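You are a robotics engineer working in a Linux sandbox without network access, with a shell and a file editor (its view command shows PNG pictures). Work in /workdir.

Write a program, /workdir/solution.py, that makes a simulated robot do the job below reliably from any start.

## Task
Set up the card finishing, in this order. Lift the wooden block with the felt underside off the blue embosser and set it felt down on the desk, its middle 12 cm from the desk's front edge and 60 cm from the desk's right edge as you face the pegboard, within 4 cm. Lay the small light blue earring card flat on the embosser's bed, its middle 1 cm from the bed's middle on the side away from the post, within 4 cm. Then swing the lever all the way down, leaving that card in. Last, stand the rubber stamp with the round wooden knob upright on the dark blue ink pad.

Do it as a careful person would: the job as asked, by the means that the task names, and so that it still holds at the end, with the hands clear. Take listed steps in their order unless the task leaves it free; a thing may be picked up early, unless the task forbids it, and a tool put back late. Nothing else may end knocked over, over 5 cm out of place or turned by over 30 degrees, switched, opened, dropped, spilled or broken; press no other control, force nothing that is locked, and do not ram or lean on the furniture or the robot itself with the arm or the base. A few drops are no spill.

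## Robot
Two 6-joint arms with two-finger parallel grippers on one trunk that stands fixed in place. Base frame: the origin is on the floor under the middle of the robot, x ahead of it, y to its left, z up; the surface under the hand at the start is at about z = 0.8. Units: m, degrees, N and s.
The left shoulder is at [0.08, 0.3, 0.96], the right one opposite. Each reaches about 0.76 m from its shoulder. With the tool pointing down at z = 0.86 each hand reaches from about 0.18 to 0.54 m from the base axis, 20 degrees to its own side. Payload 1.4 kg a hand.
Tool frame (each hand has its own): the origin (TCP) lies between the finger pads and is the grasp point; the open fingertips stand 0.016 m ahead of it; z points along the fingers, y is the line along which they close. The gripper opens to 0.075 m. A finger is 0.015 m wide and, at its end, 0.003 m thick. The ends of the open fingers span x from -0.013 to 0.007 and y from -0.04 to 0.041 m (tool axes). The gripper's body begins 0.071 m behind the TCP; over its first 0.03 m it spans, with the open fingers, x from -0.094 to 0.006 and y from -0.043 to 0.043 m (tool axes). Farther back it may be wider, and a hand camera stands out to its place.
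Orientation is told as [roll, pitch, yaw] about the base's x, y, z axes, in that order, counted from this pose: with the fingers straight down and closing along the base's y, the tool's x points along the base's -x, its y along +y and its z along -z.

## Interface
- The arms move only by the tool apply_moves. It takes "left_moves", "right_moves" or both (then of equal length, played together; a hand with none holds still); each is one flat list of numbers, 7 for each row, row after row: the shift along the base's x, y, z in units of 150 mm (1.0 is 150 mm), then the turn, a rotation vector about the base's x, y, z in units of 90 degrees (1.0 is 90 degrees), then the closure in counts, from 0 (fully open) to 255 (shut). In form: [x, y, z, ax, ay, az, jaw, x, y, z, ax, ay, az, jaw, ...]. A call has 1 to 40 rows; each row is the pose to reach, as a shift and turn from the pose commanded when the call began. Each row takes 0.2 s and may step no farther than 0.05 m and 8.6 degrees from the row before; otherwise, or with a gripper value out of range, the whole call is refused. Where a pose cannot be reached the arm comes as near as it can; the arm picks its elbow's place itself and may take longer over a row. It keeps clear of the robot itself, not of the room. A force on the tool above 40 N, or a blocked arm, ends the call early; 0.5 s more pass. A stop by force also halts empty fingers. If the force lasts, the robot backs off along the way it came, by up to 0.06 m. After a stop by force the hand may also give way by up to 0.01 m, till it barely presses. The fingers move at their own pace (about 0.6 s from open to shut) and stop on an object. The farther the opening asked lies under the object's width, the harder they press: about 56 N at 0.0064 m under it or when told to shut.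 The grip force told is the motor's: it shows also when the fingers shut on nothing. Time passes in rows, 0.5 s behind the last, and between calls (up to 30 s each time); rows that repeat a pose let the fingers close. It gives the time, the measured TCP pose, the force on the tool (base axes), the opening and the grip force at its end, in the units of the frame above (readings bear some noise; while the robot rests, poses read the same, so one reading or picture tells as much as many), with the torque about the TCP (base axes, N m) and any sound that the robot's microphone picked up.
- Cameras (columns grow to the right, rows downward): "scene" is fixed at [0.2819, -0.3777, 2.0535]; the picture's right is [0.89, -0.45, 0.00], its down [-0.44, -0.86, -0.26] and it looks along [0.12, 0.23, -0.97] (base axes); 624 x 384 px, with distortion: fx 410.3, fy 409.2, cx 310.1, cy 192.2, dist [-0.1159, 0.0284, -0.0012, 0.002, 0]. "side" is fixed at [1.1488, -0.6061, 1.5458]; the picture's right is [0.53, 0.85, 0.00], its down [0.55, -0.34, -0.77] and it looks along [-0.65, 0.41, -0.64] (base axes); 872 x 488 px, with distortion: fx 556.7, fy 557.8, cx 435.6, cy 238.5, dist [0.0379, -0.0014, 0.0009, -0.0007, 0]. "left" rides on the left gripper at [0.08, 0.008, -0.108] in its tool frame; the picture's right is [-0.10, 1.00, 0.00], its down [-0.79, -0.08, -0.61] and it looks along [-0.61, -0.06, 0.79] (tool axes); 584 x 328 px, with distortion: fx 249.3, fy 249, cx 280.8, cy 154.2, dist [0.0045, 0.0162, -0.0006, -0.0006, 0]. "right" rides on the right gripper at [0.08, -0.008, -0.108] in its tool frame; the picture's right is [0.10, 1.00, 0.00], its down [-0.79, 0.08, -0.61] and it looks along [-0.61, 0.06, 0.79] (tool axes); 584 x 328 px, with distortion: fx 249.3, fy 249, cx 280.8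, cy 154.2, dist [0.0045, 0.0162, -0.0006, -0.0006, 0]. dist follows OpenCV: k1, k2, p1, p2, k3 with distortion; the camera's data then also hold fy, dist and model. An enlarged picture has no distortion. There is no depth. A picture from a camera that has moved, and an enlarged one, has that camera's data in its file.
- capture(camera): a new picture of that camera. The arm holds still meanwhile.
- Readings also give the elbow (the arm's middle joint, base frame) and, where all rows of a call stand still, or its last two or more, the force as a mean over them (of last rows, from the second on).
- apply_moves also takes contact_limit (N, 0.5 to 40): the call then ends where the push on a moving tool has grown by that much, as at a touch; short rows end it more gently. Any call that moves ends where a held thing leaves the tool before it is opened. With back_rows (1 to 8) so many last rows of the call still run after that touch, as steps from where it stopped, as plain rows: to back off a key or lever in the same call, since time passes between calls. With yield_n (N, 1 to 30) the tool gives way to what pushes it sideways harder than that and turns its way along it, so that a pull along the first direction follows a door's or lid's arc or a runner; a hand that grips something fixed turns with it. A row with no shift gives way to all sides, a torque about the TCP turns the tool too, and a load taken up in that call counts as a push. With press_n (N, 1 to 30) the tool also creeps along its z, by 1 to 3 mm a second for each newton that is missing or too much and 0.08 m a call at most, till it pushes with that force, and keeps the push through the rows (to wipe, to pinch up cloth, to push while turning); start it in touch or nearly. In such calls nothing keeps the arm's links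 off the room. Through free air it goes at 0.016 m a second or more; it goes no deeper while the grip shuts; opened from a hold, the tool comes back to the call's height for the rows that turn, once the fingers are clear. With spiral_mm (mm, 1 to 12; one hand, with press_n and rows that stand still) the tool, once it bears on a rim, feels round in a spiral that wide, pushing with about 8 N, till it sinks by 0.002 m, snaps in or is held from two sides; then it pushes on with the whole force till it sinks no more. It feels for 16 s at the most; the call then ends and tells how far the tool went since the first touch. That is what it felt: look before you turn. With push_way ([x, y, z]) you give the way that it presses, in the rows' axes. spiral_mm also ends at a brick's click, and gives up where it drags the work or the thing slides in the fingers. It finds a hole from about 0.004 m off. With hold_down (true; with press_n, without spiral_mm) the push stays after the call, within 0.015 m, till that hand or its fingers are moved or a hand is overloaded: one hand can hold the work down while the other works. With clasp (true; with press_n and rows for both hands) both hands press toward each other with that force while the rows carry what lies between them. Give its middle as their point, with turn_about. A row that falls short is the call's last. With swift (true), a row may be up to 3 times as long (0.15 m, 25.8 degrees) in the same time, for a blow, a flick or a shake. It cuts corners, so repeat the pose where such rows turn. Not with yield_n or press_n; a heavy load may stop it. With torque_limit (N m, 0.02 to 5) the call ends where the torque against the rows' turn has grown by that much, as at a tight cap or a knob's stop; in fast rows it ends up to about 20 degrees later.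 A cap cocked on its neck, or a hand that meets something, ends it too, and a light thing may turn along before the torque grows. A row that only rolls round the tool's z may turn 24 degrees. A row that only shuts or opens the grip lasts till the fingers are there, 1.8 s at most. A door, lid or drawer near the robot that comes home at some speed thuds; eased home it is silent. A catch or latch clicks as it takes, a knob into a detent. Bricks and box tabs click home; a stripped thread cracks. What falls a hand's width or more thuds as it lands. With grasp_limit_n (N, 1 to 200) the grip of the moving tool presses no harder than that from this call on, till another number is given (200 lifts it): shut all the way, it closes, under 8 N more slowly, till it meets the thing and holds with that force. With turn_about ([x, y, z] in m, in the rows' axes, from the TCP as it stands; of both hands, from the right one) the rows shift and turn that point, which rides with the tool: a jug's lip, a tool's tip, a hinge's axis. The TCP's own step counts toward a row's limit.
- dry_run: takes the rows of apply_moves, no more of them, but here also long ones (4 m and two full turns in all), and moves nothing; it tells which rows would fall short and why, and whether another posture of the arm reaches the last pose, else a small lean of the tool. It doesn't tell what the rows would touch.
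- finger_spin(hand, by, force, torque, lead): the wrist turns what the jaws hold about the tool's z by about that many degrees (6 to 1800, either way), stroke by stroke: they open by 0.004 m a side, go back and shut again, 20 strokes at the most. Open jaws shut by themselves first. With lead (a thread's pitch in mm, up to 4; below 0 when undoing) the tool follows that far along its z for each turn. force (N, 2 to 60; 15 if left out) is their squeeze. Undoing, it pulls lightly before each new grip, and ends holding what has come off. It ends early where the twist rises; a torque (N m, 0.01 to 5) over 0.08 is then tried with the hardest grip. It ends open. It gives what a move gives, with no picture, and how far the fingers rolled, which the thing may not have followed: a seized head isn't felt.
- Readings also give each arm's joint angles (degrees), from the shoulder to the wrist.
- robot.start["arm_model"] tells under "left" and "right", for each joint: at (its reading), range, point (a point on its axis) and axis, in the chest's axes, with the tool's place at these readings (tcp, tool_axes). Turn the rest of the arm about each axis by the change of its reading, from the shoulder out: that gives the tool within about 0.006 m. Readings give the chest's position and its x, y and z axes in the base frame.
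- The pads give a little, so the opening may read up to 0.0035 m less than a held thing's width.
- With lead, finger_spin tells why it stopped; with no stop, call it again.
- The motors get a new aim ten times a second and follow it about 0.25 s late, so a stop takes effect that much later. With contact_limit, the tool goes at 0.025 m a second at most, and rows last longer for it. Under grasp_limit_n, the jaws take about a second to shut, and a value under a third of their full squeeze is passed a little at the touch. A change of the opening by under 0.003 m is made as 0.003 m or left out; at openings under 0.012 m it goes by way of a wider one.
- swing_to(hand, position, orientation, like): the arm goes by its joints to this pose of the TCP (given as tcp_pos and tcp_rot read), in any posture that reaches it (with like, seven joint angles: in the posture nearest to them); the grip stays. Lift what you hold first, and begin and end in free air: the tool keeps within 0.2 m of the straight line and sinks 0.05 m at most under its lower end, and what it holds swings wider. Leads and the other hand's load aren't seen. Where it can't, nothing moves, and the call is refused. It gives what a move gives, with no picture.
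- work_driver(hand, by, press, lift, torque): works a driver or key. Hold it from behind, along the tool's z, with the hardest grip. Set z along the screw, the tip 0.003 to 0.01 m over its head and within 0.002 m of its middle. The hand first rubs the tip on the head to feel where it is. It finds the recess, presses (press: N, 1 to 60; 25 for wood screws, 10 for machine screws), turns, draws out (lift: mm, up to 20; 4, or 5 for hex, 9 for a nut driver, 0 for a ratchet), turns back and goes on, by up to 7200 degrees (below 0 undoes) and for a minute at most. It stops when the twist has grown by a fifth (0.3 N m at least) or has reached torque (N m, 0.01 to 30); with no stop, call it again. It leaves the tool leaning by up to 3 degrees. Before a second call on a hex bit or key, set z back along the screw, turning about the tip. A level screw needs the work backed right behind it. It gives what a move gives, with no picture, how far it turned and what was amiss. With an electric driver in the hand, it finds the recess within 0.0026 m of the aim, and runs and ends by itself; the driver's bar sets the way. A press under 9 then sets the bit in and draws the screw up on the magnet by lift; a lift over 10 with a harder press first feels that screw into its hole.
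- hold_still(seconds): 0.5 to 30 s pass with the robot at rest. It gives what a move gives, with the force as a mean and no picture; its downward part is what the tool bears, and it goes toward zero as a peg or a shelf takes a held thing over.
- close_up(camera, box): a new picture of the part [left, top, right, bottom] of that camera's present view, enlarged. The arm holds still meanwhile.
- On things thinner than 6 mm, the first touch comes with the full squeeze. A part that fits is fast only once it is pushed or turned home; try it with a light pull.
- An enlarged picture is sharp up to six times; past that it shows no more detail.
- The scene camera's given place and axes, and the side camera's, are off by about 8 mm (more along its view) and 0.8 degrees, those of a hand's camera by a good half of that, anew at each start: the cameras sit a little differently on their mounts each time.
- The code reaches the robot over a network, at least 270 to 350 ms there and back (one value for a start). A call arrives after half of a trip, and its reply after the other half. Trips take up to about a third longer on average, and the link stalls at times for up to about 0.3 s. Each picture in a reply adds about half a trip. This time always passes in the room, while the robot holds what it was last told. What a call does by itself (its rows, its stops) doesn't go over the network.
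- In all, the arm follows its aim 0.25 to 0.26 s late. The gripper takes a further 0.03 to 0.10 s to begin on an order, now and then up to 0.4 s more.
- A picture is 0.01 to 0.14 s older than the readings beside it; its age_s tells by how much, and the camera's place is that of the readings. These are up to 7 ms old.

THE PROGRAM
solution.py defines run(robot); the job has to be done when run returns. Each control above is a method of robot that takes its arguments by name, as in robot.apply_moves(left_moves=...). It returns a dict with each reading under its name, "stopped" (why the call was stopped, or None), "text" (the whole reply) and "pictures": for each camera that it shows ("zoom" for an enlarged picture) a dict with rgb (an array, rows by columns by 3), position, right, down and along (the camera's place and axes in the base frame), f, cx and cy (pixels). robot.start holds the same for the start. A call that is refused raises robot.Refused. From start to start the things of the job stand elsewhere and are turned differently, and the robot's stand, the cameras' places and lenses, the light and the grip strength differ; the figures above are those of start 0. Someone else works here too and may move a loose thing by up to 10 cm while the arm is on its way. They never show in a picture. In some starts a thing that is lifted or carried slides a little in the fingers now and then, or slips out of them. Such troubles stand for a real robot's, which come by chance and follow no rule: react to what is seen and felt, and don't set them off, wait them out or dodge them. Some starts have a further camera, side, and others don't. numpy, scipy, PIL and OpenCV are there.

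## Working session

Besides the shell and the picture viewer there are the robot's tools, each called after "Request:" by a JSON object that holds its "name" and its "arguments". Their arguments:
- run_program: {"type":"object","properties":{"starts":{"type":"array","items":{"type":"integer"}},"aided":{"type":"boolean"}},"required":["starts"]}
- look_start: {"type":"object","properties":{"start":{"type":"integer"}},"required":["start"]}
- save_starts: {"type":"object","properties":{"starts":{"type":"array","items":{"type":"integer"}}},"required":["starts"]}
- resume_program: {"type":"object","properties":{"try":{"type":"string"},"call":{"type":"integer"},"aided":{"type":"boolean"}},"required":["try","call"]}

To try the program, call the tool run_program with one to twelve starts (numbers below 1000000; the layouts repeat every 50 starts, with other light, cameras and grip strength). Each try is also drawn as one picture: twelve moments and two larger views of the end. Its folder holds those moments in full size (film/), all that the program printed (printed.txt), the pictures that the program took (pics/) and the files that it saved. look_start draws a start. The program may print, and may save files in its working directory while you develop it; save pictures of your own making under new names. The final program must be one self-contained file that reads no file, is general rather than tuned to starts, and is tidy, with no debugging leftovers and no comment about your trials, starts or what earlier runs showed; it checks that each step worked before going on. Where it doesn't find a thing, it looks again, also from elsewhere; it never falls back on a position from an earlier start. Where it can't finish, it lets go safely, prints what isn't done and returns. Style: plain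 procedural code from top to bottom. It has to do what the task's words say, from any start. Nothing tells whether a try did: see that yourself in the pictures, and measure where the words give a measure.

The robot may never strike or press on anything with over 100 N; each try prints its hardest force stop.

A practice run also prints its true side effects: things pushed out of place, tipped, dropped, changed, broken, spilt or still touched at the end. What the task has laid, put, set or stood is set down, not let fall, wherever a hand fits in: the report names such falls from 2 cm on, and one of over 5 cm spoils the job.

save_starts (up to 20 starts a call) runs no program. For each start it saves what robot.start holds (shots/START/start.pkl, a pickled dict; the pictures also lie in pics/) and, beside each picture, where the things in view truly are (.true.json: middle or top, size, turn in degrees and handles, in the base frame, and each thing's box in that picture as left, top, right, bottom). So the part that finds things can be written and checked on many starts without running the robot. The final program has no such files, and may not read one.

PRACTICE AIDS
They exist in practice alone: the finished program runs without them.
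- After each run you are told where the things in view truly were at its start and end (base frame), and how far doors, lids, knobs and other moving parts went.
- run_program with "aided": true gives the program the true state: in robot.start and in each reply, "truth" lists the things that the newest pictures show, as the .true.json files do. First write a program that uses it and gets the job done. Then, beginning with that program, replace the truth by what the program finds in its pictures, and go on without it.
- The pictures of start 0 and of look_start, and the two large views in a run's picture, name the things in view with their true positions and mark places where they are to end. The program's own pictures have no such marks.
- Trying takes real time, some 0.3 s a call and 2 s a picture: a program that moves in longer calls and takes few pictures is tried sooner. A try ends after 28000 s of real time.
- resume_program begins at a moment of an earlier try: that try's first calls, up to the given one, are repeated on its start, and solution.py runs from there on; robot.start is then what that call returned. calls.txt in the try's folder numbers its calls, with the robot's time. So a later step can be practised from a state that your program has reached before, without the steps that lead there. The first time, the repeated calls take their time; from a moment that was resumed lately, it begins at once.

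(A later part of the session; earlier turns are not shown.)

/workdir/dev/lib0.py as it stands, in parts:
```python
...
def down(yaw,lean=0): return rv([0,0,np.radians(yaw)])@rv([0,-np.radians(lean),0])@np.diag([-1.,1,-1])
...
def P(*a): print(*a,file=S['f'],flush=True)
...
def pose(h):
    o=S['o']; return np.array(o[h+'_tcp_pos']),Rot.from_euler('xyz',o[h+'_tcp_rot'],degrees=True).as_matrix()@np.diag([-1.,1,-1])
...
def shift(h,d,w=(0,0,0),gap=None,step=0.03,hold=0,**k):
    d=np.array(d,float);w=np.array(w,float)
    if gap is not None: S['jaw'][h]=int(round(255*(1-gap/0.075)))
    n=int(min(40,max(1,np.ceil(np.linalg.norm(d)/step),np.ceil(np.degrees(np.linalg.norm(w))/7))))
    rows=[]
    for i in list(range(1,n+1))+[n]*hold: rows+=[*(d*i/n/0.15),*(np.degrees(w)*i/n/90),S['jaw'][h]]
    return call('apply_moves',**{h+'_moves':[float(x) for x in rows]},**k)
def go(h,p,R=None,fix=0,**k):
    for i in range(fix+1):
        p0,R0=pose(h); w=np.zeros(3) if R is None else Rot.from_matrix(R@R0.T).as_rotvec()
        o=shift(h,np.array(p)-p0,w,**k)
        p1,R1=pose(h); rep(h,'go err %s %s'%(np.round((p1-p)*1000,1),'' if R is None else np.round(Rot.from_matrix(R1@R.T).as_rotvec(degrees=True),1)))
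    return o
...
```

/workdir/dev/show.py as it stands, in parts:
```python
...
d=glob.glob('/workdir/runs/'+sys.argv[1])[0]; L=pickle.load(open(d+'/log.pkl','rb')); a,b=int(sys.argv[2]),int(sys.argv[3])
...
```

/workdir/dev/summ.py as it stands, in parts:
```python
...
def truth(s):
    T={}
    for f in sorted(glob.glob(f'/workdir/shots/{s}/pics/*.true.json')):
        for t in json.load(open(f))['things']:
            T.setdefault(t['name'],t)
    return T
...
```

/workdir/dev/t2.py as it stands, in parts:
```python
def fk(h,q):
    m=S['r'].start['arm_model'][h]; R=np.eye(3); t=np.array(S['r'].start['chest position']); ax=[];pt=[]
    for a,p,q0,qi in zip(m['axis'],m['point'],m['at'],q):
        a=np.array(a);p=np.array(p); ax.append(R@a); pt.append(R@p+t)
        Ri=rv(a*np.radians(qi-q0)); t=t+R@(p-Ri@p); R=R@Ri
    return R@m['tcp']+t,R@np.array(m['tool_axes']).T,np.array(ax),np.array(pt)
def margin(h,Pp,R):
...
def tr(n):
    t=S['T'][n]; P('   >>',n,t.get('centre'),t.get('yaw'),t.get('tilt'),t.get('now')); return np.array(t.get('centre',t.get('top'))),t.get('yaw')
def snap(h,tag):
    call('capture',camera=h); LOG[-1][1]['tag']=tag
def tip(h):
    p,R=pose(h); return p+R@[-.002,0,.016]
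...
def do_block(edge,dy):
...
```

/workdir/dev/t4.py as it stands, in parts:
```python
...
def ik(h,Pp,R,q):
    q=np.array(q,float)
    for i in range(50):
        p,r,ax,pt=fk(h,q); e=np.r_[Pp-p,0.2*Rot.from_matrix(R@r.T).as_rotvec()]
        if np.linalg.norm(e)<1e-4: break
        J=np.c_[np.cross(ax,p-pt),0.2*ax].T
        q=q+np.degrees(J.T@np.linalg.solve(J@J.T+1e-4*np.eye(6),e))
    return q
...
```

```bash
cd /workdir; cat dev/t2.py; cat dev/t4.py; cat dev/t5.py
```

```text
def fk(h,q):
    m=S['r'].start['arm_model'][h]; R=np.eye(3); t=np.array(S['r'].start['chest position']); ax=[];pt=[]
    for a,p,q0,qi in zip(m['axis'],m['point'],m['at'],q):
        a=np.array(a);p=np.array(p); ax.append(R@a); pt.append(R@p+t)
        Ri=rv(a*np.radians(qi-q0)); t=t+R@(p-Ri@p); R=R@Ri
    return R@m['tcp']+t,R@np.array(m['tool_axes']).T,np.array(ax),np.array(pt)
def margin(h,Pp,R):
    m=S['r'].start['arm_model'][h]; q=np.array(m['at'],float); q[4]=20; lim=np.array(m['range'])
    for i in range(100):
        p,r,ax,pt=fk(h,q)
        e=np.r_[Pp-p,0.2*Rot.from_matrix(R@r.T).as_rotvec()]
        if np.linalg.norm(e)<5e-4: return min(q[3]-15,np.delete(np.minimum(q-lim[:,0],lim[:,1]-q),2).min())
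        J=np.c_[np.cross(ax,p-pt),0.2*ax].T
        d=J.T@np.linalg.solve(J@J.T+1e-4*np.eye(6),e); d*=min(1,0.3/np.abs(d).max())
        q=np.clip(q+np.degrees(d),lim[:,0],lim[:,1])
    return -1
def upright(h,p,yaw=None,l0=0):
    if yaw is None: yaw=np.degrees(np.arctan2(p[1]-(.3 if h=='left' else -.3),p[0]-.06))
    for l in range(l0,70,5):
        if min(margin(h,p,down(yaw,l)),margin(h,p+[0,0,.06],down(yaw,l)))>6: break
    P('lean',l,'yaw',yaw); return down(yaw,l)
def tr(n):
    t=S['T'][n]; P('   >>',n,t.get('centre'),t.get('yaw'),t.get('tilt'),t.get('now')); return np.array(t.get('centre',t.get('top'))),t.get('yaw')
def snap(h,tag):
    call('capture',camera=h); LOG[-1][1]['tag']=tag
def tip(h):
    p,R=pose(h); return p+R@[-.002,0,.016]
Z=np.array([0,0,1.])
def do_block(edge,dy):
    h='right'; c,yaw=tr('felt wiping block'); R=down(90,45)
    go(h,c+[-.05,-.13,.1],down(60,25)); snap(h,'block')
    go(h,c+[0,-.05,.06],R,hold=2); snap(h,'block'); c,yaw=tr('felt wiping block')
    go(h,c+[0,-.007,.011],R,step=.012,hold=2); snap(h,'block')
    shift(h,[0,0,0],gap=0,grasp_limit_n=25); rep(h,'grip'); tr('felt wiping block')
    go(h,c+[0,-.012,.03],R,step=.008); snap(h,'block held')
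    g=np.array([edge+.12,dy-.2-.007,.828]); go(h,g+.025*Z,R,step=.02,hold=2); snap(h,'block held'); tr('felt wiping block')
    go(h,g-.008*Z,R,step=.005,hold=2); tr('felt wiping block')
    shift(h,[0,0,0],gap=.075); rep(h,'open'); go(h,g+[0,-.03,.07],R); snap(h,'block'); tr('felt wiping block')
def do_slide(edge,dy):
    h='right'
    for i in range(9):
        c,yaw=tr('earring card')
        if c[1]<-.54 and c[0]<edge+.009: break
        if c[1]>dy-.25 and c[0]>edge+.065: g=np.array([edge+.05,max(c[1],dy-.09)])
        elif c[1]>-.54: g=np.array([edge+.045,-.57])
        else: g=np.array([edge+.006,c[1]])
        d=g-c[:2]; L=np.linalg.norm(d); u=np.r_[d/L,0]; L=min(L,.22)
        p=c-u*.008; R=upright(h,p+.016*Z,0); p=p-R@[-.002,0,.016]
        go(h,p+.05*Z,R,gap=0,hold=2); snap(h,'card')
        go(h,p+.012*Z,R,step=.01,hold=1)
        shift(h,[0,0,0],hold=9,press_n=3,push_way=[0,0,-1]); rep(h,'press'); t0=tip(h); P('tip',t0); snap(h,'card pressed')
        cmd=np.zeros(3)
        for k in range(6):
            e=t0+u*L-tip(h); e[2]=0
            if np.linalg.norm(e)<(.003 if L<.06 else .012): break
            e*=1 if k==0 else .7
            shift(h,e,step=.01,press_n=3,push_way=[0,0,-1]); cmd+=e; rep(h,'slide'); P('tip',tip(h)); tr('earring card')
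        snap(h,'card pressed')
        e=tip(h)-t0-cmd; e[2]=0
        shift(h,e); rep(h,'relax'); tr('earring card')
        shift(h,.05*Z,step=.01); rep(h,'up')
def do_pick(edge,dy):
    h='right'; c,yaw=tr('earring card'); snap(h,'card')
    R=side(10,12,1); g=np.array([edge-.021,c[1],.804])
    go(h,g+[0.02,0,.12],down(-30,30),gap=.035)
    go(h,g+[-.01,0,.08],R,hold=2); snap(h,'card side'); P(S['o']['right_joint angles'])
    go(h,g+[-.04,0,.04],R,hold=2); snap(h,'card side')
    go(h,g+[-.04,-.007,0],R,hold=2,fix=1); snap(h,'card side')
    go(h,g,R,hold=2,step=.006); snap(h,'card side'); zoom('side',g,.08); tr('earring card')
    shift(h,[0,0,0],gap=0,grasp_limit_n=20); rep(h,'grip'); tr('earring card'); zoom('side',g,.08)
    go(h,g+[0,0,.03],R,step=.006); tr('earring card'); snap(h,'card held')
    go(h,g+[.05,0,.08],side(20,25,1),step=.015); tr('earring card'); snap(h,'card held')
def do_lay(edge,dy):
    h='right'; b,_=tr('embosser bed'); R=side(45,25,1); g=b+[-.01,0,0]
    go(h,g+[-.07,-.1,.07],R,step=.02); snap(h,'bed')
    c,_=tr('earring card'); p,R0=pose(h); off=R0.T@(c-p); P('off',off)
    go(h,g-R@off+.03*Z,R,step=.012,hold=2); snap(h,'bed')
    go(h,g-R@off+.014*Z,R,step=.005,hold=2); tr('earring card'); zoom('side',g,.1)
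    shift(h,[0,0,0],gap=.016); rep(h,'open'); tr('earring card'); zoom('side',g,.1)
    p=pose(h)[0]; go(h,p-.05*side(45,0,1)[:,2]+.005*Z,side(45,40,1),step=.006); tr('earring card')
    go(h,p+[-.08,-.08,.1],down(10,30),gap=.075); snap(h,'bed')
def do_lever(edge,dy):
    h='right'; t=S['T']['embosser lever']; pv=np.array(t['pivot']); R=down(0,45)
    arc=lambda a: pv+.112*np.array([-np.cos(np.radians(a)),0,np.sin(np.radians(a))])
    go(h,arc(61)-.07*R[:,2],R,hold=2); snap(h,'lever')
    go(h,arc(61),R,step=.012,hold=2); snap(h,'lever')
    shift(h,[0,0,0],gap=0,grasp_limit_n=30); rep(h,'grip'); zoom('side',arc(61),.1)
    for a in range(61,-10,-9):
        shift(h,arc(max(a,20)-9)-arc(max(a,20)),step=.006); rep(h,'a%d'%a); tr('embosser lever')
    zoom('side',arc(30),.1)
    shift(h,.02*Z); rep(h,'relax'); tr('embosser lever')
    shift(h,[0,0,0],gap=.075); go(h,arc(16)+[-.03,0,.08],down(0,30)); snap(h,'lever down'); tr('embosser lever'); tr('earring card')
    go(h,np.array([.35,-.4,.96]),down(0,10))
def do_stamp(edge,dy):
    h='left'; c,yaw=tr('rubber stamp'); p,py=tr('ink pad'); D=(py-yaw+110)%180-110
    g=c+.027*Z; R=upright(h,g,0,15); R2=rv([0,0,np.radians(D)])@R; g2=np.r_[p[:2],.881]
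    go(h,g2+.06*Z,R2,hold=2); snap(h,'pad')
    go(h,g+.06*Z,R,hold=2); snap(h,'stamp'); c,yaw=tr('rubber stamp'); g=c+.027*Z
    go(h,g+.04*Z,R,hold=2,gap=.055); snap(h,'stamp')
    go(h,g,R,hold=2,step=.01); snap(h,'stamp')
    shift(h,[0,0,0],gap=0,grasp_limit_n=25); rep(h,'grip'); tr('rubber stamp')
    go(h,g+.035*Z,R,step=.008); snap(h,'stamp held')
    go(h,g2+.02*Z,R2,step=.015,hold=2); snap(h,'pad held'); c,_=tr('rubber stamp'); p,py=tr('ink pad')
    d=p-c; d[2]=.854-c[2]-.008; shift(h,d,step=.005,hold=2); rep(h,'down'); tr('rubber stamp')
    shift(h,[0,0,0],gap=.06); shift(h,.07*Z,step=.012); snap(h,'stamp on pad'); tr('rubber stamp')
def main(robot):
    T=S['T']; edge=T['desk front']['top'][0]-.14; dy=T['desk front']['top'][1]
    go('left',np.array([.39,.3,.95]),down(0)); go('left',np.array([.28,.55,.96]),down(40,10))
    go('right',np.array([edge+.1,-.7,.92]),down(-30,15),hold=2); snap('right','corner')
    call('capture',camera='scene'); zoom('scene',np.array([edge+.16,dy+.05,.8]),.36); LOG[-1][1]['tag']='over'
    for f in (do_block,do_slide,do_pick,do_lay,do_lever,do_stamp):
        P('=====',f.__name__); f(edge,dy)
K=np.array([60,85,1,80,13,10,10.])
def ik(h,Pp,R,q):
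    q=np.array(q,float)
    for i in range(50):
        p,r,ax,pt=fk(h,q); e=np.r_[Pp-p,0.2*Rot.from_matrix(R@r.T).as_rotvec()]
        if np.linalg.norm(e)<1e-4: break
        J=np.c_[np.cross(ax,p-pt),0.2*ax].T
        q=q+np.degrees(J.T@np.linalg.solve(J@J.T+1e-4*np.eye(6),e))
    return q
def main(robot):
    h='right'; P(list(robot.start))
    if 'arm_model' not in robot.start: robot.start.update({k:v for k,v in pickle.load(open('/workdir/shots/0/start.pkl','rb')).items() if k in('arm_model','chest position')})
    shift(h,[0,0,0],gap=0,grasp_limit_n=14); rep(h,'grip')
    p0,R0=fk(h,S['o']['right_joint angles'])[:2]; aim=(p0,R0); F=0; last=p0
    for i in range(22):
        q=S['o']['right_joint angles']; p=fk(h,q)[0]
        if np.linalg.norm(p-last)<.005: F+=2
        if F>26: break
        last=p; q=ik(h,p,R0,q); p,r,ax,pt=fk(h,q)
        a=np.arcsin(np.clip((.098+p[2]-p0[2])/.112,-1,1)); f=F*np.array([-np.sin(a*.4),0,-np.cos(a*.4)])
        new=fk(h,q+np.degrees(np.cross(ax,p-pt)@f/K))[:2]
        shift(h,new[0]-aim[0],Rot.from_matrix(new[1]@aim[1].T).as_rotvec(),step=.008); aim=new
        o=S['o'];t=S['T']['embosser lever']; P(F,round(61-np.degrees(a)),o['right_tcp_pos'],o['right_tcp_rot'],o['right_contact_force'],t['now'],t['pivot'][:2],o['stopped'] or '')
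    for i in range(14):
        q=S['o']['right_joint angles']; p=fk(h,q)[0]; F=max(F*.6-1,-2)
        q=ik(h,p,R0,q); p,r,ax,pt=fk(h,q)
        a=np.arcsin(np.clip((.098+p[2]-p0[2])/.112,-1,1)); f=F*np.array([-np.sin(a*.4),0,-np.cos(a*.4)])
        new=fk(h,q+np.degrees(np.cross(ax,p-pt)@f/K))[:2]
        shift(h,new[0]-aim[0],Rot.from_matrix(new[1]@aim[1].T).as_rotvec(),step=.012); aim=new
        o=S['o'];t=S['T']['embosser lever']; P(round(F,1),o['right_tcp_pos'],o['right_tcp_rot'],t['now'],t['pivot'][:2],o['stopped'] or '')
def main(robot):
    h='right'; pv=np.array(S['T']['embosser lever']['pivot']); TIP=np.array([0,0,.016])
    hd=pv+[-.056,0,.100]; n=np.array([.77,0,.64])
    yaw=np.degrees(np.arctan2(hd[1]+.3,hd[0]-.03-.06))
    l0=next(l for l in range(14,70) if margin(h,hd+.02*n-down(yaw,l)@TIP,down(yaw,l))>25); R=down(yaw,l0)
    go(h,hd+[-.08,-.06,.04]-R@TIP,R,hold=1);shift(h,[0,0,0],gap=0,grasp_limit_n=200); go(h,hd+.02*n+.015*Z-R@TIP,R,hold=2); snap(h,'lever'); go(h,hd-R@TIP,R,step=.006,hold=2); snap(h,'lever')
    p0,R0=fk(h,S['o']['right_joint angles'])[:2]; aim=(p0,R0); F=4; t0=last=p0+R0@TIP; q=S['o']['right_joint angles']
    for i in range(32):
        t=tip(h)
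        if np.linalg.norm(t-last)<.005: F+=2
        if F>36: break
        v=t-pv; a=max(np.arctan2(v[2],-v[0]),.2); l=l0-(61-np.degrees(a))*.5; R=down(yaw,l)
        last=t; ref=pv+.115*np.array([-np.cos(a),0,np.sin(a)]); q=ik(h,ref-R@TIP,R,q); p,r,ax,pt=fk(h,q)
        f=F*np.array([-np.sin(a*.6),0,-np.cos(a*.6)])
        dq=np.degrees(np.cross(ax,ref-pt)@f/K); new=fk(h,q+dq)[:2]
        shift(h,new[0]-aim[0],Rot.from_matrix(new[1]@aim[1].T).as_rotvec(),step=.008); aim=new
        o=S['o'];T=S['T']['embosser lever']; P(F,round(l),round(61-np.degrees(a)),np.round((tip(h)-ref)*1000),o['right_contact_force'],T['now'],T['pivot'][:2],'lag %.3f'%np.linalg.norm(new[0]-o['right_tcp_pos']),np.round(q+dq-o['right_joint angles']).astype(int)[[1,3,4,5]],(o['stopped'] or '')[10:60])
        if o['stopped'] or np.linalg.norm(tip(h)-ref)>.04: break
        if i%5==0: snap(h,'lever push')
```

```bash
cd /workdir; cat dev/summ.py dev/show.py dev/mont.py dev/ov.py dev/search.py dev/col.py; python3 -c "
import json;d=json.load(open('shots/2/pics/000_scene.true.json'));
for t in (d if isinstance(d,list) else d.get('things',d)): print(t)"; ls shots/2/pics; cat runs/011_start2/log.txt
```

```text
import json,glob,pickle,os,sys
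import numpy as np
def truth(s):
    T={}
    for f in sorted(glob.glob(f'/workdir/shots/{s}/pics/*.true.json')):
        for t in json.load(open(f))['things']:
            T.setdefault(t['name'],t)
    return T
if __name__=='__main__':
  for s in sorted(int(x) for x in os.listdir('shots')):
    T=truth(s); st=pickle.load(open(f'shots/{s}/start.pkl','rb'))
    def g(n):
        t=T.get(n)
        if not t: return n[:4]+' --'
        c=t.get('centre',t.get('top'))
        return '%s %.3f %.3f %.3f y%4.0f'%(n[:4],*c,t.get('yaw',0))
    print(s,'S' if 'side' in st['pictures'] else '-',' | '.join(g(n) for n in ['desk front','embosser bed','felt wiping block','earring card','rubber stamp','ink pad']))
import sys,pickle; sys.path.insert(0,'/workdir/dev')
from mont import mont
import cv2,glob
d=glob.glob('/workdir/runs/'+sys.argv[1])[0]; L=pickle.load(open(d+'/log.pkl','rb')); a,b=int(sys.argv[2]),int(sys.argv[3])
ims=[];lab=[]
for i in range(a,min(b+1,len(L))):
    for c,p in L[i][2].get('pictures',{}).items():
        im=p['rgb'][...,::-1]; ims.append(cv2.resize(im,(500,int(500*im.shape[0]/im.shape[1])),interpolation=cv2.INTER_AREA)); lab.append('%d %s %s'%(i,c,L[i][1].get('tag','')))
mont(ims,'/workdir/dev/m1.png',3,1,lab)
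import sys,cv2,numpy as np
def mont(files,out,cols,scale=1.0,labels=None):
    ims=[cv2.imread(f) if isinstance(f,str) else f for f in files]
    ims=[cv2.resize(i,None,fx=scale,fy=scale,interpolation=cv2.INTER_CUBIC if scale>1 else cv2.INTER_AREA) for i in ims]
    h=max(i.shape[0] for i in ims);w=max(i.shape[1] for i in ims)
    rows=(len(ims)+cols-1)//cols
    M=np.zeros((rows*h,cols*w,3),np.uint8)
    for k,i in enumerate(ims):
        r,c=divmod(k,cols);M[r*h:r*h+i.shape[0],c*w:c*w+i.shape[1]]=i
        t=labels[k] if labels else (files[k][-28:] if isinstance(files[k],str) else str(k))
        cv2.putText(M,str(t),(c*w+3,r*h+12),0,0.4,(0,255,255),1)
    cv2.imwrite(out,M)
if __name__=='__main__':
    mont(sys.argv[4:],sys.argv[1],int(sys.argv[2]),float(sys.argv[3]))
import sys; sys.path.insert(0,'/workdir/dev')
from lib0 import *
from summ import truth
from mont import mont
import itertools
def box(im,p,lo,hi,col=(0,255,0),sc=1):
    V=np.array(list(itertools.product(*zip(lo,hi))))
    for i in range(8):
        for j in range(i):
            if (V[i]!=V[j]).sum()==1:
                u=(proj(p,np.linspace(V[i],V[j],10))+.5)*sc-.5; cv2.polylines(im,[(u*8).astype(np.int32)],False,col,1,cv2.LINE_AA,3)
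if __name__=='__main__':
    ims=[]
    for s in (10,20,22,24):
        st=pickle.load(open(f'shots/{s}/start.pkl','rb'));p=st['pictures']['side'];im=(255*(p['rgb'][...,::-1]/255.)**.6).astype(np.uint8).copy()
        d=truth(s)['desk front']['top']
        box(im,p,(-0.10,-0.38,0.83),(0.13,0.38,0.893)); box(im,p,(d[0]-.14,d[1]-.8,0.77),(d[0]+.5,d[1]+.8,.8),(0,0,255))
        ims.append(im)
    mont(ims,'dev/m1.png',2)
from kin import *
import itertools
def pts(g,h):
    P=[]
    for z,xm in [(0.016,-.008),(0,-.017),(-.015,-.03),(-.033,-.044),(-.047,-.065),(-.06,-.095),(-.075,-.095)]:
        t=0.003+(0.016-z)*.38
        for x in np.linspace(xm,.007,4):
            for y in (g/2,g/2+t): P+=[(x,y,z),(x,-y,z)]
    P+=list(itertools.product(np.linspace(-.094,.006,5),np.linspace(-.05,.05,5),(-.071,-.1)))
    for z in np.arange(-.1,-.2,-.02):
        for a in np.arange(0,6.28,.5): P.append((-.044+.033*np.cos(a),.033*np.sin(a),z))
    P+=list(itertools.product((.03,.07,.105),(-.02,.02),(-.1,-.135)))
    return np.array(P)
def sd(X,lo,hi):
    d=np.maximum(np.array(lo)-X,X-np.array(hi)); return (np.linalg.norm(np.maximum(d,0),axis=1)+np.minimum(d.max(1),0)).min()
if __name__=='__main__':
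  for edge in (0.24,0.34):
    for h,ys in (('right',(0.0,-.1,-.2,-.45,-.5,-.55,-.6,-.65,-.7)),('left',(-.1,-.15,-.2,-.25))):
      for y in ys:
        res=[]
        for s in (1,-1):
          for az in range(-90,91,10):
            for inc in (0,10,20,30,40):
              for ro in (0,10,20):
                R=side(az,inc,s); R=R@rv([0,0,np.radians(ro)*(1 if az<0 else -1)])
                P=np.array([edge-.016,y,.803]); X=pts(.03,h)@R.T+P
                cd=sd(X[X[:,2]>0],(edge,-2,0),(2,2,.8)); cp=sd(X,(-.1,-.42,.81),(.13,.42,.878))
                if cd<0 or cp<0.008: continue
                q0=np.array(M[h]['at']);q0[4]=0;q0[6]=s*80*(1 if h=='right' else -1); q0[0]=np.degrees(np.arctan2(y-(-.3 if h=='right' else .3),.15))*(1 if h=='right' else -1)
                res.append((np.degrees(np.arccos(abs(R[2,1]))),az,inc,ro,s,cd,cp,q0,P,R))
        res.sort(key=lambda r:r[0]); out=[]
        for r in res:
            q,e,mg=ik(h,r[8],r[9],r[7])
            if e<1e-3 and mg>5: out.append('[az%d inc%d ro%d s%d cd%.0f cp%.0f mg%.0f]'%(*r[1:5],r[5]*1e3,r[6]*1e3,mg))
            if len(out)>=4: break
        print(edge,h,y,*out,flush=True)
import json,pickle,numpy as np,cv2,collections
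np.set_printoptions(precision=2,suppress=True,linewidth=200)
D=collections.defaultdict(list)
for s in range(40):
    st=pickle.load(open(f'shots/{s}/start.pkl','rb'))
    for cam,p in st['pictures'].items():
        if cam=='side': continue
        im=cv2.GaussianBlur(p['rgb'].astype(np.float32),(0,0),.7); L=np.log(im+8); v=im.mean(2)
        ok=(v>np.percentile(v,75))&(im.max(2)<250); w=np.median(L[ok],0) if ok.sum()>500 else np.median(L[v>np.percentile(v,75)],0)
        k='scene' if cam=='scene' else 'hand'
        D[k,'white'].append([w[2]-w[0],w[1]-w[0],w.mean(),(im.max(2)>250).mean()])
        L=L-w; F=np.dstack([L[...,2]-L[...,0],L[...,1]-L[...,0],L.mean(2),L[...,1]-L[...,2]])
        for t in json.load(open(f'shots/{s}/pics/000_{cam}.true.json'))['things']:
            if t['name'] in('earring card','ink pad','rubber stamp','felt wiping block','card embosser','blue jar lid') and 'box' in t:
                l,tp,r,b=t['box']; q=F[max(tp,0):b,max(l,0):r].reshape(-1,4)
                if len(q)<50 or (cam!='scene' and (b>170 or tp<3)): continue
                key=q[:,3] if t['name'] in('rubber stamp','felt wiping block') else q[:,0]
                D[k,t['name']].append(np.median(q[key>np.percentile(key,65)],0))
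        if cam!='scene':
            D[k,'finger'].append(np.median(F[215:240,165:190].reshape(-1,4),0))
            D[k,'finger'].append(np.median(F[215:240,375:400].reshape(-1,4),0))
            q=F[110:220,225:335].reshape(-1,4); D[k,'shadow'].append(np.median(q[q[:,2]<np.percentile(q[:,2],25)],0))
print('B-R, G-R, lum, G-B  (5%,50%,95%)')
for k in sorted(D):
    a=np.array(D[k]); print(k,len(a),*np.percentile(a,[4,50,96],axis=0).T)
{'name': 'felt wiping block', 'centre': [0.495, 0.005, 0.829], 'size': [0.07, 0.04, 0.034], 'yaw': -90.0, 'tilt': 0, 'foot_top_z': [0.812, 0.846], 'box': [310, 245, 338, 262]}
{'name': 'desk front', 'top': [0.43, 0.0, 0.8], 'size': [1.16, 0.25], 'yaw': -90.0}
{'name': 'earring card', 'centre': [0.526, -0.074, 0.8], 'size': [0.045, 0.06, 0.001], 'yaw': -78.0, 'tilt': 0, 'foot_top_z': [0.8, 0.801], 'box': [284, 255, 306, 281]}
{'name': 'embosser bed', 'top': [0.51, 0.05, 0.812], 'size': [0.136, 0.086], 'yaw': -90.0}
{'name': 'embosser lever', 'centre': [0.534, 0.05, 0.88], 'handles': [[0.512, 0.05, 0.928]], 'moves': 'turns', 'axis': [0.0, -1.0, 0.0], 'pivot': [0.566, 0.05, 0.83], 'now': -0.0, 'shut_open': [0.0, 45.0], 'box': [338, 247, 350, 284]}
{'name': 'rubber stamp', 'centre': [0.54, 0.294, 0.839], 'size': [0.062, 0.032, 0.078], 'yaw': 84.0, 'tilt': 0, 'foot_top_z': [0.8, 0.878], 'handles': [[0.54, 0.294, 0.861]], 'box': [421, 257, 445, 271]}
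{'name': 'ink pad', 'centre': [0.372, 0.134, 0.807], 'size': [0.085, 0.06, 0.015], 'yaw': -87.0, 'tilt': 0, 'foot_top_z': [0.8, 0.815], 'box': [351, 196, 385, 220]}
{'name': 'red jar lid', 'centre': [0.615, 0.29, 0.867], 'size': [0.056, 0.055, 0.013], 'yaw': -90.0, 'tilt': 0, 'foot_top_z': [0.86, 0.873], 'box': [428, 281, 452, 304]}
{'name': 'red bead jar', 'centre': [0.615, 0.29, 0.835], 'size': [0.052, 0.052, 0.07], 'yaw': -90.0, 'tilt': 0, 'foot_top_z': [0.8, 0.87], 'box': [424, 283, 438, 304]}
{'name': 'blue jar lid', 'centre': [0.615, 0.365, 0.867], 'size': [0.056, 0.055, 0.013], 'yaw': -90.0, 'tilt': 0, 'foot_top_z': [0.86, 0.873], 'box': [458, 279, 481, 301]}
{'name': 'blue bead jar', 'centre': [0.615, 0.365, 0.835], 'size': [0.052, 0.052, 0.07], 'yaw': -90.0, 'tilt': 0, 'foot_top_z': [0.8, 0.87], 'box': [452, 281, 466, 302]}
{'name': 'white jar lid', 'centre': [0.615, 0.44, 0.867], 'size': [0.056, 0.055, 0.013], 'yaw': -90.0, 'tilt': 0, 'foot_top_z': [0.86, 0.873], 'box': [486, 277, 510, 299]}
{'name': 'white bead jar', 'centre': [0.615, 0.44, 0.835], 'size': [0.052, 0.052, 0.07], 'yaw': -90.0, 'tilt': 0, 'foot_top_z': [0.8, 0.87], 'box': [479, 279, 496, 299]}
{'name': 'index card', 'centre': [0.615, -0.47, 0.801], 'size': [0.127, 0.076, 0.002], 'yaw': -90.0, 'tilt': 0, 'foot_top_z': [0.8, 0.802], 'box': [124, 292, 172, 325]}
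{'name': 'card embosser', 'centre': [0.515, 0.05, 0.821], 'size': [0.144, 0.13, 0.042], 'yaw': -90.0, 'tilt': 0, 'foot_top_z': [0.8, 0.842], 'box': [313, 236, 370, 287]}
{'name': 'bangle', 'centre': [0.62, 0.53, 0.803], 'size': [0.063, 0.06, 0.007], 'yaw': -90.0, 'tilt': 0, 'foot_top_z': [0.8, 0.807], 'box': [509, 277, 532, 301]}
000_left.json
000_left.png
000_left.true.json
000_right.json
000_right.png
000_right.true.json
000_scene.json
000_scene.png
000_scene.true.json
000_side.json
000_side.png
000_side.true.json
go err [ 2.5  3.2 -7.4] [-0.6 -0.3 -0.1] #1 [0.4254, -0.0127, 0.9757] [-0.8, -34.9, 40.2] F [2.5, 3.3, 0.4] gap 0.0748 0.1 None
go err [-1.2  0.6  4.9] [ 0.1 -0.5  0.2] #3 [0.5171, 0.0447, 0.9758] [-0.3, -35.5, 40.2] F [7.4, 5.0, 3.8] gap 0.0 39.6 None
go err [ 5.8 -1.7  1.3] [ 0.4 -0.5 -0.2] #5 [0.5087, 0.0424, 0.9444] [0.0, -35.6, 39.6] F [5.4, 3.1, 2.3] gap 0.0 39.0 None
6 37 -4 [-0.  1. -4.] [10.1, 3.5, 6.2] -0.0 [0.566, 0.05] lag 0.046 [ 2  1  6 -3] 
8 36 -3 [-1.  0. -4.] [3.7, -1.9, 4.3] -0.0 [0.565, 0.05] lag 0.060 [ 3  1  8 -3] 
10 36 -1 [-4.  0. -6.] [6.1, -0.5, 7.2] 2.4 [0.564, 0.05] lag 0.072 [ 3  1  9 -4] 
10 34 2 [-2.  0. -5.] [-2.8, -7.3, 5.0] 4.2 [0.564, 0.05] lag 0.072 [ 3  1  9 -4] 
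12 33 4 [-6.  1. -7.] [5.2, -2.0, 7.9] 8.2 [0.563, 0.05] lag 0.081 [ 4  2 10 -4] 
12 31 9 [-2.  1. -4.] [4.7, -2.8, 7.7] 10.0 [0.563, 0.05] lag 0.082 [ 4  2 10 -4] 
14 30 11 [-7.  8. -6.] [7.0, 0.6, 10.7] 14.2 [0.563, 0.05] lag 0.090 [ 5  2 12 -4] 
14 27 15 [-2. 10. -3.] [8.0, 1.5, 10.5] 16.4 [0.563, 0.05] lag 0.091 [ 5  2 12 -4] 
16 26 17 [12. 19. 13.] [-0.4, -0.7, 0.9] -0.0 [0.562, 0.05] lag 0.123 [ 6  4 16 -5]  row 2 (right hand): the arm was blocked (hand on 
```

View /workdir/start0/pics/000_side.png

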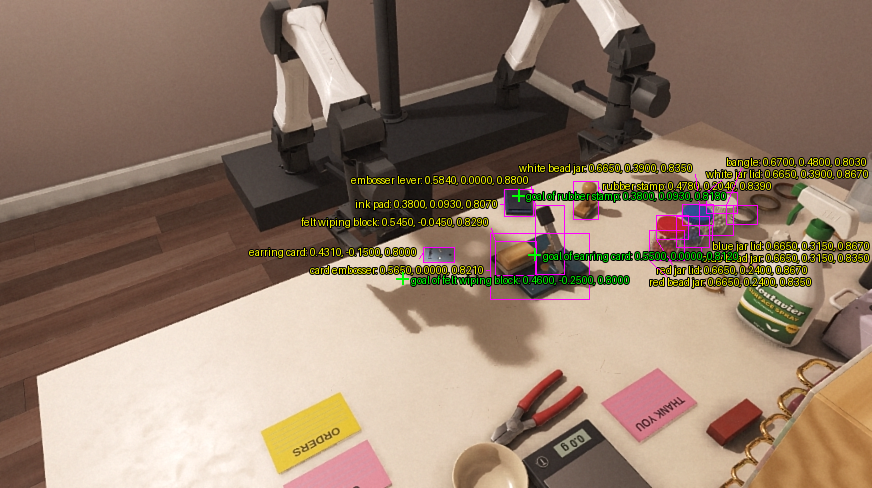

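View /workdir/shots/2/pics/000_scene.png

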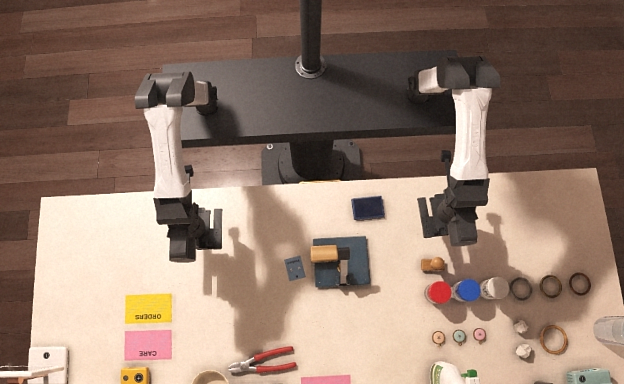

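```bash
cd /workdir; python3 dev/show.py 011_start2 0 40; ls runs/011_start2 runs/011_start2/* | head -40; python3 - <<'E'
import pickle
st=pickle.load(open('/workdir/shots/2/start.pkl','rb'))
for h in('right',):
    for k,v in st['arm_model'][h].items(): print(k,v)
E
```

```text
runs/011_start2/calls.txt
runs/011_start2/film.png
runs/011_start2/log.pkl
runs/011_start2/log.txt
runs/011_start2/printed.txt
runs/011_start2/solution.py

runs/011_start2:
calls.txt
film
film.png
log.pkl
log.txt
pics
printed.txt
solution.py

runs/011_start2/film:
00_0s.png
01_9s.png
02_20s.png
03_26s.png
04_31s.png
05_38s.png
06_53s.png
07_61s.png
08_67s.png
09_72s.png
10_84s.png
11_84s.png

runs/011_start2/pics:
049_right.json
049_right.png
051_right.json
051_right.png
054_right.json
054_right.png
061_right.json
061_right.png
at [-0.23, 26.85, 0.0, 93.3, 60.6, 90.37, -0.24]
range [[-148.0, 173.0], [-88.0, 118.0], [0.0, 0.0], [2.0, 175.0], [-88.0, 88.0], [2.0, 178.0], [-118.0, 118.0]]
point [[0.06, -0.3, -0.0409], [0.08, -0.3001, 0.0], [0.08, -0.3001, 0.0], [0.1992, -0.3005, 0.2355], [0.4412, -0.3015, 0.1644], [0.4798, -0.3017, 0.0899], [0.4398, -0.3018, 0.0551]]
axis [[0.0, 0.0, 1.0], [0.004, 1.0, 0.0], [0.0, 0.0, 0.0], [0.004, 1.0, 0.0], [0.004, 1.0, 0.0], [-0.9999, 0.004, 0.0131], [-0.0131, -0.0063, -0.9999]]
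slides [False, False, False, False, False, False, False]
tcp [0.3941, -0.3026, -0.0753]
tool_axes [[-0.9999, -0.0001, 0.0131], [-0.0002, 1.0, -0.0063], [-0.0131, -0.0063, -0.9999]]
```

View /workdir/dev/m1.png

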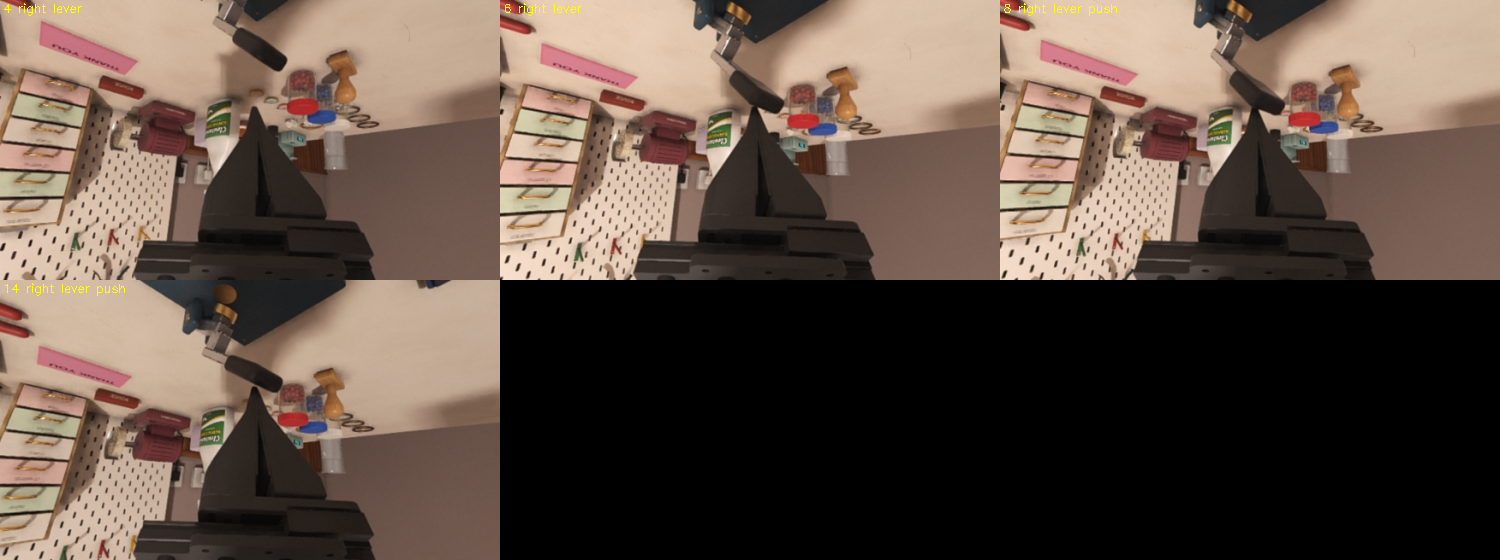

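```bash
cd /workdir; python3 dev/summ.py | cut -c1-150 | head -40 | awk '{print $1,$2,$4,$5, "card",$21,$22,$24,$25}' | head -40 | column -c 200
cat > dev/t6.py <<'E'
K=np.array([60,85,1,80,10.5,10,10.])
def lever(h):
    pv=np.array(S['T']['embosser lever']['pivot']); TIP=np.array([0,0,.016]); sy=.3 if h=='left' else -.3
    hd=pv+[-.057,0,.100]; n=np.array([.77,0,.64])
    yaw=np.degrees(np.arctan2(hd[1]-sy,hd[0]-.03-.06))
    def lean(p,m=22): return next(l for l in range(10,70) if margin(h,p-down(yaw,l)@TIP,down(yaw,l))>m)
    arc=lambda th: pv+.115*np.array([-np.cos(np.radians(60-th)),0,np.sin(np.radians(60-th))])
    L=[lean(arc(th)) for th in (0,15,30,45)]; P('leans',L,'yaw',yaw)
    R=down(yaw,lean(hd+.02*n,12))
    go(h,hd+[-.08,np.sign(sy)*.06,.04]-R@TIP,R,hold=1);shift(h,[0,0,0],gap=0,grasp_limit_n=200); go(h,hd+.015*n+.015*Z-R@TIP,R,hold=2); snap(h,'lever'); R=down(yaw,L[0]); go(h,hd-R@TIP,R,step=.006,hold=2); snap(h,'lever')
    q=S['o'][h+'_joint angles']; aim=fk(h,q)[:2]; F=4; th=last=0; stall=0
    def push(F,th):
        nonlocal aim,q
        R=down(yaw,np.interp(th,(0,15,30,45),L)); ref=arc(th); q=ik(h,ref-R@TIP,R,q); p,r,ax,pt=fk(h,q)
        ph=np.radians(max(27-th*.9,-3)); f=F*np.array([-np.sin(ph),0,-np.cos(ph)])
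        dq=np.degrees(np.cross(ax,ref-pt)@f/K); new=fk(h,q+dq)[:2]
        shift(h,new[0]-aim[0],Rot.from_matrix(new[1]@aim[1].T).as_rotvec(),step=.008); aim=new
        o=S['o'];T=S['T']['embosser lever']; v=tip(h)-pv; t2=60-np.degrees(np.arctan2(v[2],-v[0]))
        P('%.0f est %.0f true %.1f r %.0f y %.0f'%(F,t2,T['now'],np.hypot(v[0],v[2])*1e3,v[1]*1e3),np.round(o[h+'_contact_force']),T['pivot'][:2],'lag %.3f'%np.linalg.norm(new[0]-o[h+'_tcp_pos']),np.round(q+dq-o[h+'_joint angles']).astype(int)[[0,1,3,4,5]],(o['stopped'] or '')[10:60], o['text'][o['text'].find('ound'):][:40] if 'ound' in o['text'] else '')
        return t2
    for i in range(40):
        th=push(F,np.clip(th,0,47))
        if S['o']['stopped'] or np.linalg.norm(tip(h)-arc(th))>.03: break
        if th-last<2.5: F+=2
        stall=stall+1 if th-last<1.2 else 0
        last=th
        if (stall>=3 and th>36) or F>34: break
        if i%6==0: snap(h,'lever push')
    snap(h,'lever bottom')
    if not S['o']['stopped']:
      while F>0 and not S['o']['stopped']:
        F-=3; th=push(F,np.clip(th,0,47))
      th=push(-2,0)
    go(h,pose(h)[0]+.04*Z,down(yaw,L[0]+12)); snap(h,'after'); tr('embosser lever')
def main(robot):
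    T=S['T']; edge=T['desk front']['top'][0]-.14; dy=T['desk front']['top'][1]
    do_block(edge,dy); P('=====')
    h='left' if dy>-.03 else 'right'
    if h=='left': go('right',np.array([.35,-.4,.96]),down(0,10))
    else: go('right',np.array([.36,-.25,.98]),down(30,25))
    lever(h)
E
cat dev/lib0.py dev/t2.py dev/t4.py dev/t6.py > solution.py
```

```text
bash: column: command not found
```

```bash
cd /workdir; python3 - <<'E'
import sys; sys.path.insert(0,'dev')
from summ import *
import collections
D=collections.defaultdict(list)
for s in range(40):
    T=truth(s); d=T['desk front']['top']; st=pickle.load(open(f'shots/{s}/start.pkl','rb'))
    D[round(d[0]-.14,2),round(d[1],2)].append(str(s)+('S' if 'side' in st['pictures'] else ''))
for k in sorted(D): print(k,*D[k])
E
wc -l solution.py
```

```text
(0.24, -0.1) 10S 16S 27S
(0.24, -0.05) 20S 22S 36S
(0.24, 0.0) 12S 18S 39S
(0.29, -0.1) 4S 5S 9S 14S 15S 19S 30S 31S
(0.29, -0.05) 1S 3S 6S 7S 17S 21S 23S 24S 28S 33S 34S 37S
(0.29, 0.0) 2S 11S 13S 38S
(0.34, -0.1) 8S 25S 26S
(0.34, -0.05) 0S 29S 32S
(0.34, 0.0) 35S
226 solution.py
```

Request:
{"name": "run_program", "arguments": {"starts": [2,35,8], "aided": true}}

```text
start 2: the program ran to its end; ended at 58 s after 38 calls; force stops 0; side effects: none; picture: runs/012_start2/film.png
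truly, at the start (base frame, m): felt wiping block middle [0.495, 0.005, 0.829], turned -90.0 degrees; desk front top [0.43, 0.0, 0.8], turned -90.0 degrees; earring card middle [0.526, -0.074, 0.8], turned -78.0 degrees; embosser bed top [0.51, 0.05, 0.812], turned -90.0 degrees; embosser lever middle [0.534, 0.05, 0.88], turned to -0.0 degrees (shut 0.0, open 45.0); rubber stamp middle [0.54, 0.294, 0.839], turned 84.0 degrees; ink pad middle [0.372, 0.134, 0.807], turned -87.0 degrees; red jar lid middle [0.615, 0.29, 0.867], turned -90.0 degrees; red bead jar middle [0.615, 0.29, 0.835], turned -90.0 degrees; blue jar lid middle [0.615, 0.365, 0.867], turned -90.0 degrees; blue bead jar middle [0.615, 0.365, 0.835], turned -90.0 degrees; white jar lid middle [0.615, 0.44, 0.867], turned -90.0 degrees; white bead jar middle [0.615, 0.44, 0.835], turned -90.0 degrees; index card middle [0.615, -0.47, 0.801], turned -90.0 degrees; card embosser middle [0.515, 0.05, 0.821], turned -90.0 degrees; bangle middle [0.62, 0.53, 0.803], turned -90.0 degrees
truly, at the end (base frame, m): felt wiping block middle [0.412, -0.198, 0.817], turned -90.0 degrees; desk front top [0.43, 0.0, 0.8], turned -90.0 degrees; earring card middle [0.526, -0.074, 0.8], turned -78.0 degrees; embosser bed top [0.511, 0.05, 0.812], turned -90.0 degrees; embosser lever middle [0.535, 0.05, 0.88], turned to -0.0 degrees (shut 0.0, open 45.0); rubber stamp middle [0.54, 0.294, 0.839], turned 84.0 degrees; ink pad middle [0.372, 0.134, 0.807], turned -87.0 degrees; card embosser middle [0.516, 0.05, 0.821], turned -90.0 degrees; wide shallow drawer middle [0.493, 0.011, 0.698], slid to 0.0 (shut 0.0, open 0.36); red jar lid middle [0.615, 0.29, 0.867], turned -90.0 degrees; index card middle [0.615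, -0.47, 0.801], turned -90.0 degrees; red bead jar middle [0.615, 0.29, 0.835], turned -90.0 degrees; blue jar lid middle [0.615, 0.365, 0.867], turned -90.0 degrees; pliers middle [0.758, -0.172, 0.808], turned -82.0 degrees; blue bead jar middle [0.615, 0.365, 0.835], turned -90.0 degrees; resin pendant middle [0.73, 0.29, 0.803], turned 0.0 degrees
truly, parts that move: embosser lever turns from 0 (shut) to 45 (open) degrees: -0 at the start, -0 to -0 on the way, -0 at the end; wide shallow drawer slides from 0 (shut) to 360 (open) mm: 0 at the start, 0 to 0 on the way, 0 at the end; spray bottle trigger turns from 0 (shut) to 20 (open) degrees: -0 at the start, -0 to -0 on the way, -0 at the end

start 35: the program ran to its end; ended at 60 s after 40 calls; force stops 0; side effects: none; picture: runs/012_start35/film.png
truly, at the start (base frame, m): felt wiping block middle [0.545, 0.005, 0.829], turned -90.0 degrees; desk front top [0.48, 0.0, 0.8], turned -90.0 degrees; earring card middle [0.605, -0.11, 0.8], turned -74.0 degrees; embosser bed top [0.56, 0.05, 0.812], turned -90.0 degrees; embosser lever middle [0.584, 0.05, 0.88], turned to -0.0 degrees (shut 0.0, open 45.0); rubber stamp middle [0.514, 0.169, 0.839], turned 45.0 degrees; ink pad middle [0.386, 0.275, 0.807], turned -44.0 degrees; red jar lid middle [0.665, 0.29, 0.867], turned -90.0 degrees; red bead jar middle [0.665, 0.29, 0.835], turned -90.0 degrees; blue jar lid middle [0.665, 0.365, 0.867], turned -90.0 degrees; blue bead jar middle [0.665, 0.365, 0.835], turned -90.0 degrees; white jar lid middle [0.665, 0.44, 0.867], turned -90.0 degrees; white bead jar middle [0.665, 0.44, 0.835], turned -90.0 degrees; card embosser middle [0.565, 0.05, 0.821], turned -90.0 degrees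; index card middle [0.665, -0.47, 0.801], turned -90.0 degrees; bangle middle [0.67, 0.53, 0.803], turned -90.0 degrees
truly, at the end (base frame, m): felt wiping block middle [0.456, -0.196, 0.817], turned -86.0 degrees; desk front top [0.48, 0.0, 0.8], turned -90.0 degrees; earring card middle [0.605, -0.11, 0.8], turned -74.0 degrees; embosser bed top [0.562, 0.049, 0.812], turned -89.0 degrees; embosser lever middle [0.586, 0.049, 0.88], turned to -0.0 degrees (shut 0.0, open 45.0); rubber stamp middle [0.514, 0.169, 0.839], turned 45.0 degrees; ink pad middle [0.386, 0.275, 0.807], turned -44.0 degrees; card embosser middle [0.567, 0.049, 0.821], turned -89.0 degrees; wide shallow drawer middle [0.543, 0.011, 0.698], slid to 0.0 (shut 0.0, open 0.36); red jar lid middle [0.665, 0.29, 0.867], turned -90.0 degrees; red bead jar middle [0.665, 0.29, 0.835], turned -90.0 degrees; blue jar lid middle [0.665, 0.365, 0.867], turned -90.0 degrees; index card middle [0.665, -0.47, 0.801], turned -90.0 degrees; blue bead jar middle [0.665, 0.365, 0.835], turned -90.0 degrees; pliers middle [0.808, -0.172, 0.808], turned -82.0 degrees; resin pendant middle [0.78, 0.29, 0.803], turned 0.0 degrees
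truly, parts that move: embosser lever turns from 0 (shut) to 45 (open) degrees: -0 at the start, -0 to -0 on the way, -0 at the end; wide shallow drawer slides from 0 (shut) to 360 (open) mm: 0 at the start, 0 to 0 on the way, 0 at the end; right top drawer slides from 0 (shut) to 360 (open) mm: 0 at the start, 0 to 0 on the way, 0 at the end; spray bottle trigger turns from 0 (shut) to 20 (open) degrees: -0 at the start, -0 to -0 on the way, -0 at the end

start 8: the program ran to its end; ended at 67 s after 48 calls; force stops 0; side effects: embosser was pushed out of place; picture: runs/012_start8/film.png
truly, at the start (base frame, m): felt wiping block middle [0.545, -0.095, 0.829], turned -90.0 degrees; desk front top [0.48, -0.1, 0.8], turned -90.0 degrees; earring card middle [0.432, -0.2, 0.8], turned -142.0 degrees; embosser bed top [0.56, -0.05, 0.812], turned -90.0 degrees; embosser lever middle [0.584, -0.05, 0.88], turned to -0.0 degrees (shut 0.0, open 45.0); rubber stamp middle [0.542, 0.149, 0.839], turned -165.0 degrees; ink pad middle [0.374, 0.089, 0.807], turned -58.0 degrees; blue jar lid middle [0.665, 0.265, 0.867], turned -90.0 degrees; white jar lid middle [0.665, 0.34, 0.867], turned -90.0 degrees; blue bead jar middle [0.665, 0.265, 0.835], turned -90.0 degrees; white bead jar middle [0.665, 0.34, 0.835], turned -90.0 degrees; red jar lid middle [0.665, 0.19, 0.867], turned -90.0 degrees; red bead jar middle [0.665, 0.19, 0.835], turned -90.0 degrees; card embosser middle [0.565, -0.05, 0.821], turned -90.0 degrees; bangle middle [0.67, 0.43, 0.803], turned -90.0 degrees; wide shallow drawer middle [0.543, -0.089, 0.698], slid to 0.0 (shut 0.0, open 0.36)
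truly, at the end (base frame, m): felt wiping block middle [0.46, -0.301, 0.817], turned -94.0 degrees; desk front top [0.48, -0.1, 0.8], turned -90.0 degrees; earring card middle [0.432, -0.2, 0.8], turned -142.0 degrees; embosser bed top [0.453, -0.043, 0.812], turned -94.0 degrees; embosser lever middle [0.476, -0.045, 0.88], turned to -0.0 degrees (shut 0.0, open 45.0); rubber stamp middle [0.542, 0.149, 0.839], turned -165.0 degrees; ink pad middle [0.374, 0.089, 0.807], turned -58.0 degrees; card embosser middle [0.458, -0.043, 0.821], turned -94.0 degrees; blue jar lid middle [0.665, 0.265, 0.867], turned -90.0 degrees; white jar lid middle [0.665, 0.34, 0.867], turned -90.0 degrees; blue bead jar middle [0.665, 0.265, 0.835], turned -90.0 degrees; white bead jar middle [0.665, 0.34, 0.835], turned -90.0 degrees; red jar lid middle [0.665, 0.19, 0.867], turned -90.0 degrees; wide shallow drawer middle [0.543, -0.089, 0.698], slid to 0.0 (shut 0.0, open 0.36); red bead jar middle [0.665, 0.19, 0.835], turned -90.0 degrees; bangle middle [0.67, 0.43, 0.803], turned -90.0 degrees
truly, parts that move: embosser lever turns from 0 (shut) to 45 (open) degrees: -0 at the start, -0 to 1.2 on the way, -0 at the end; wide shallow drawer slides from 0 (shut) to 360 (open) mm: 0 at the start, 0 to 0 on the way, 0 at the end; left top drawer slides from 0 (shut) to 360 (open) mm: 0 at the start, 0 to 0 on the way, 0 at the end
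```

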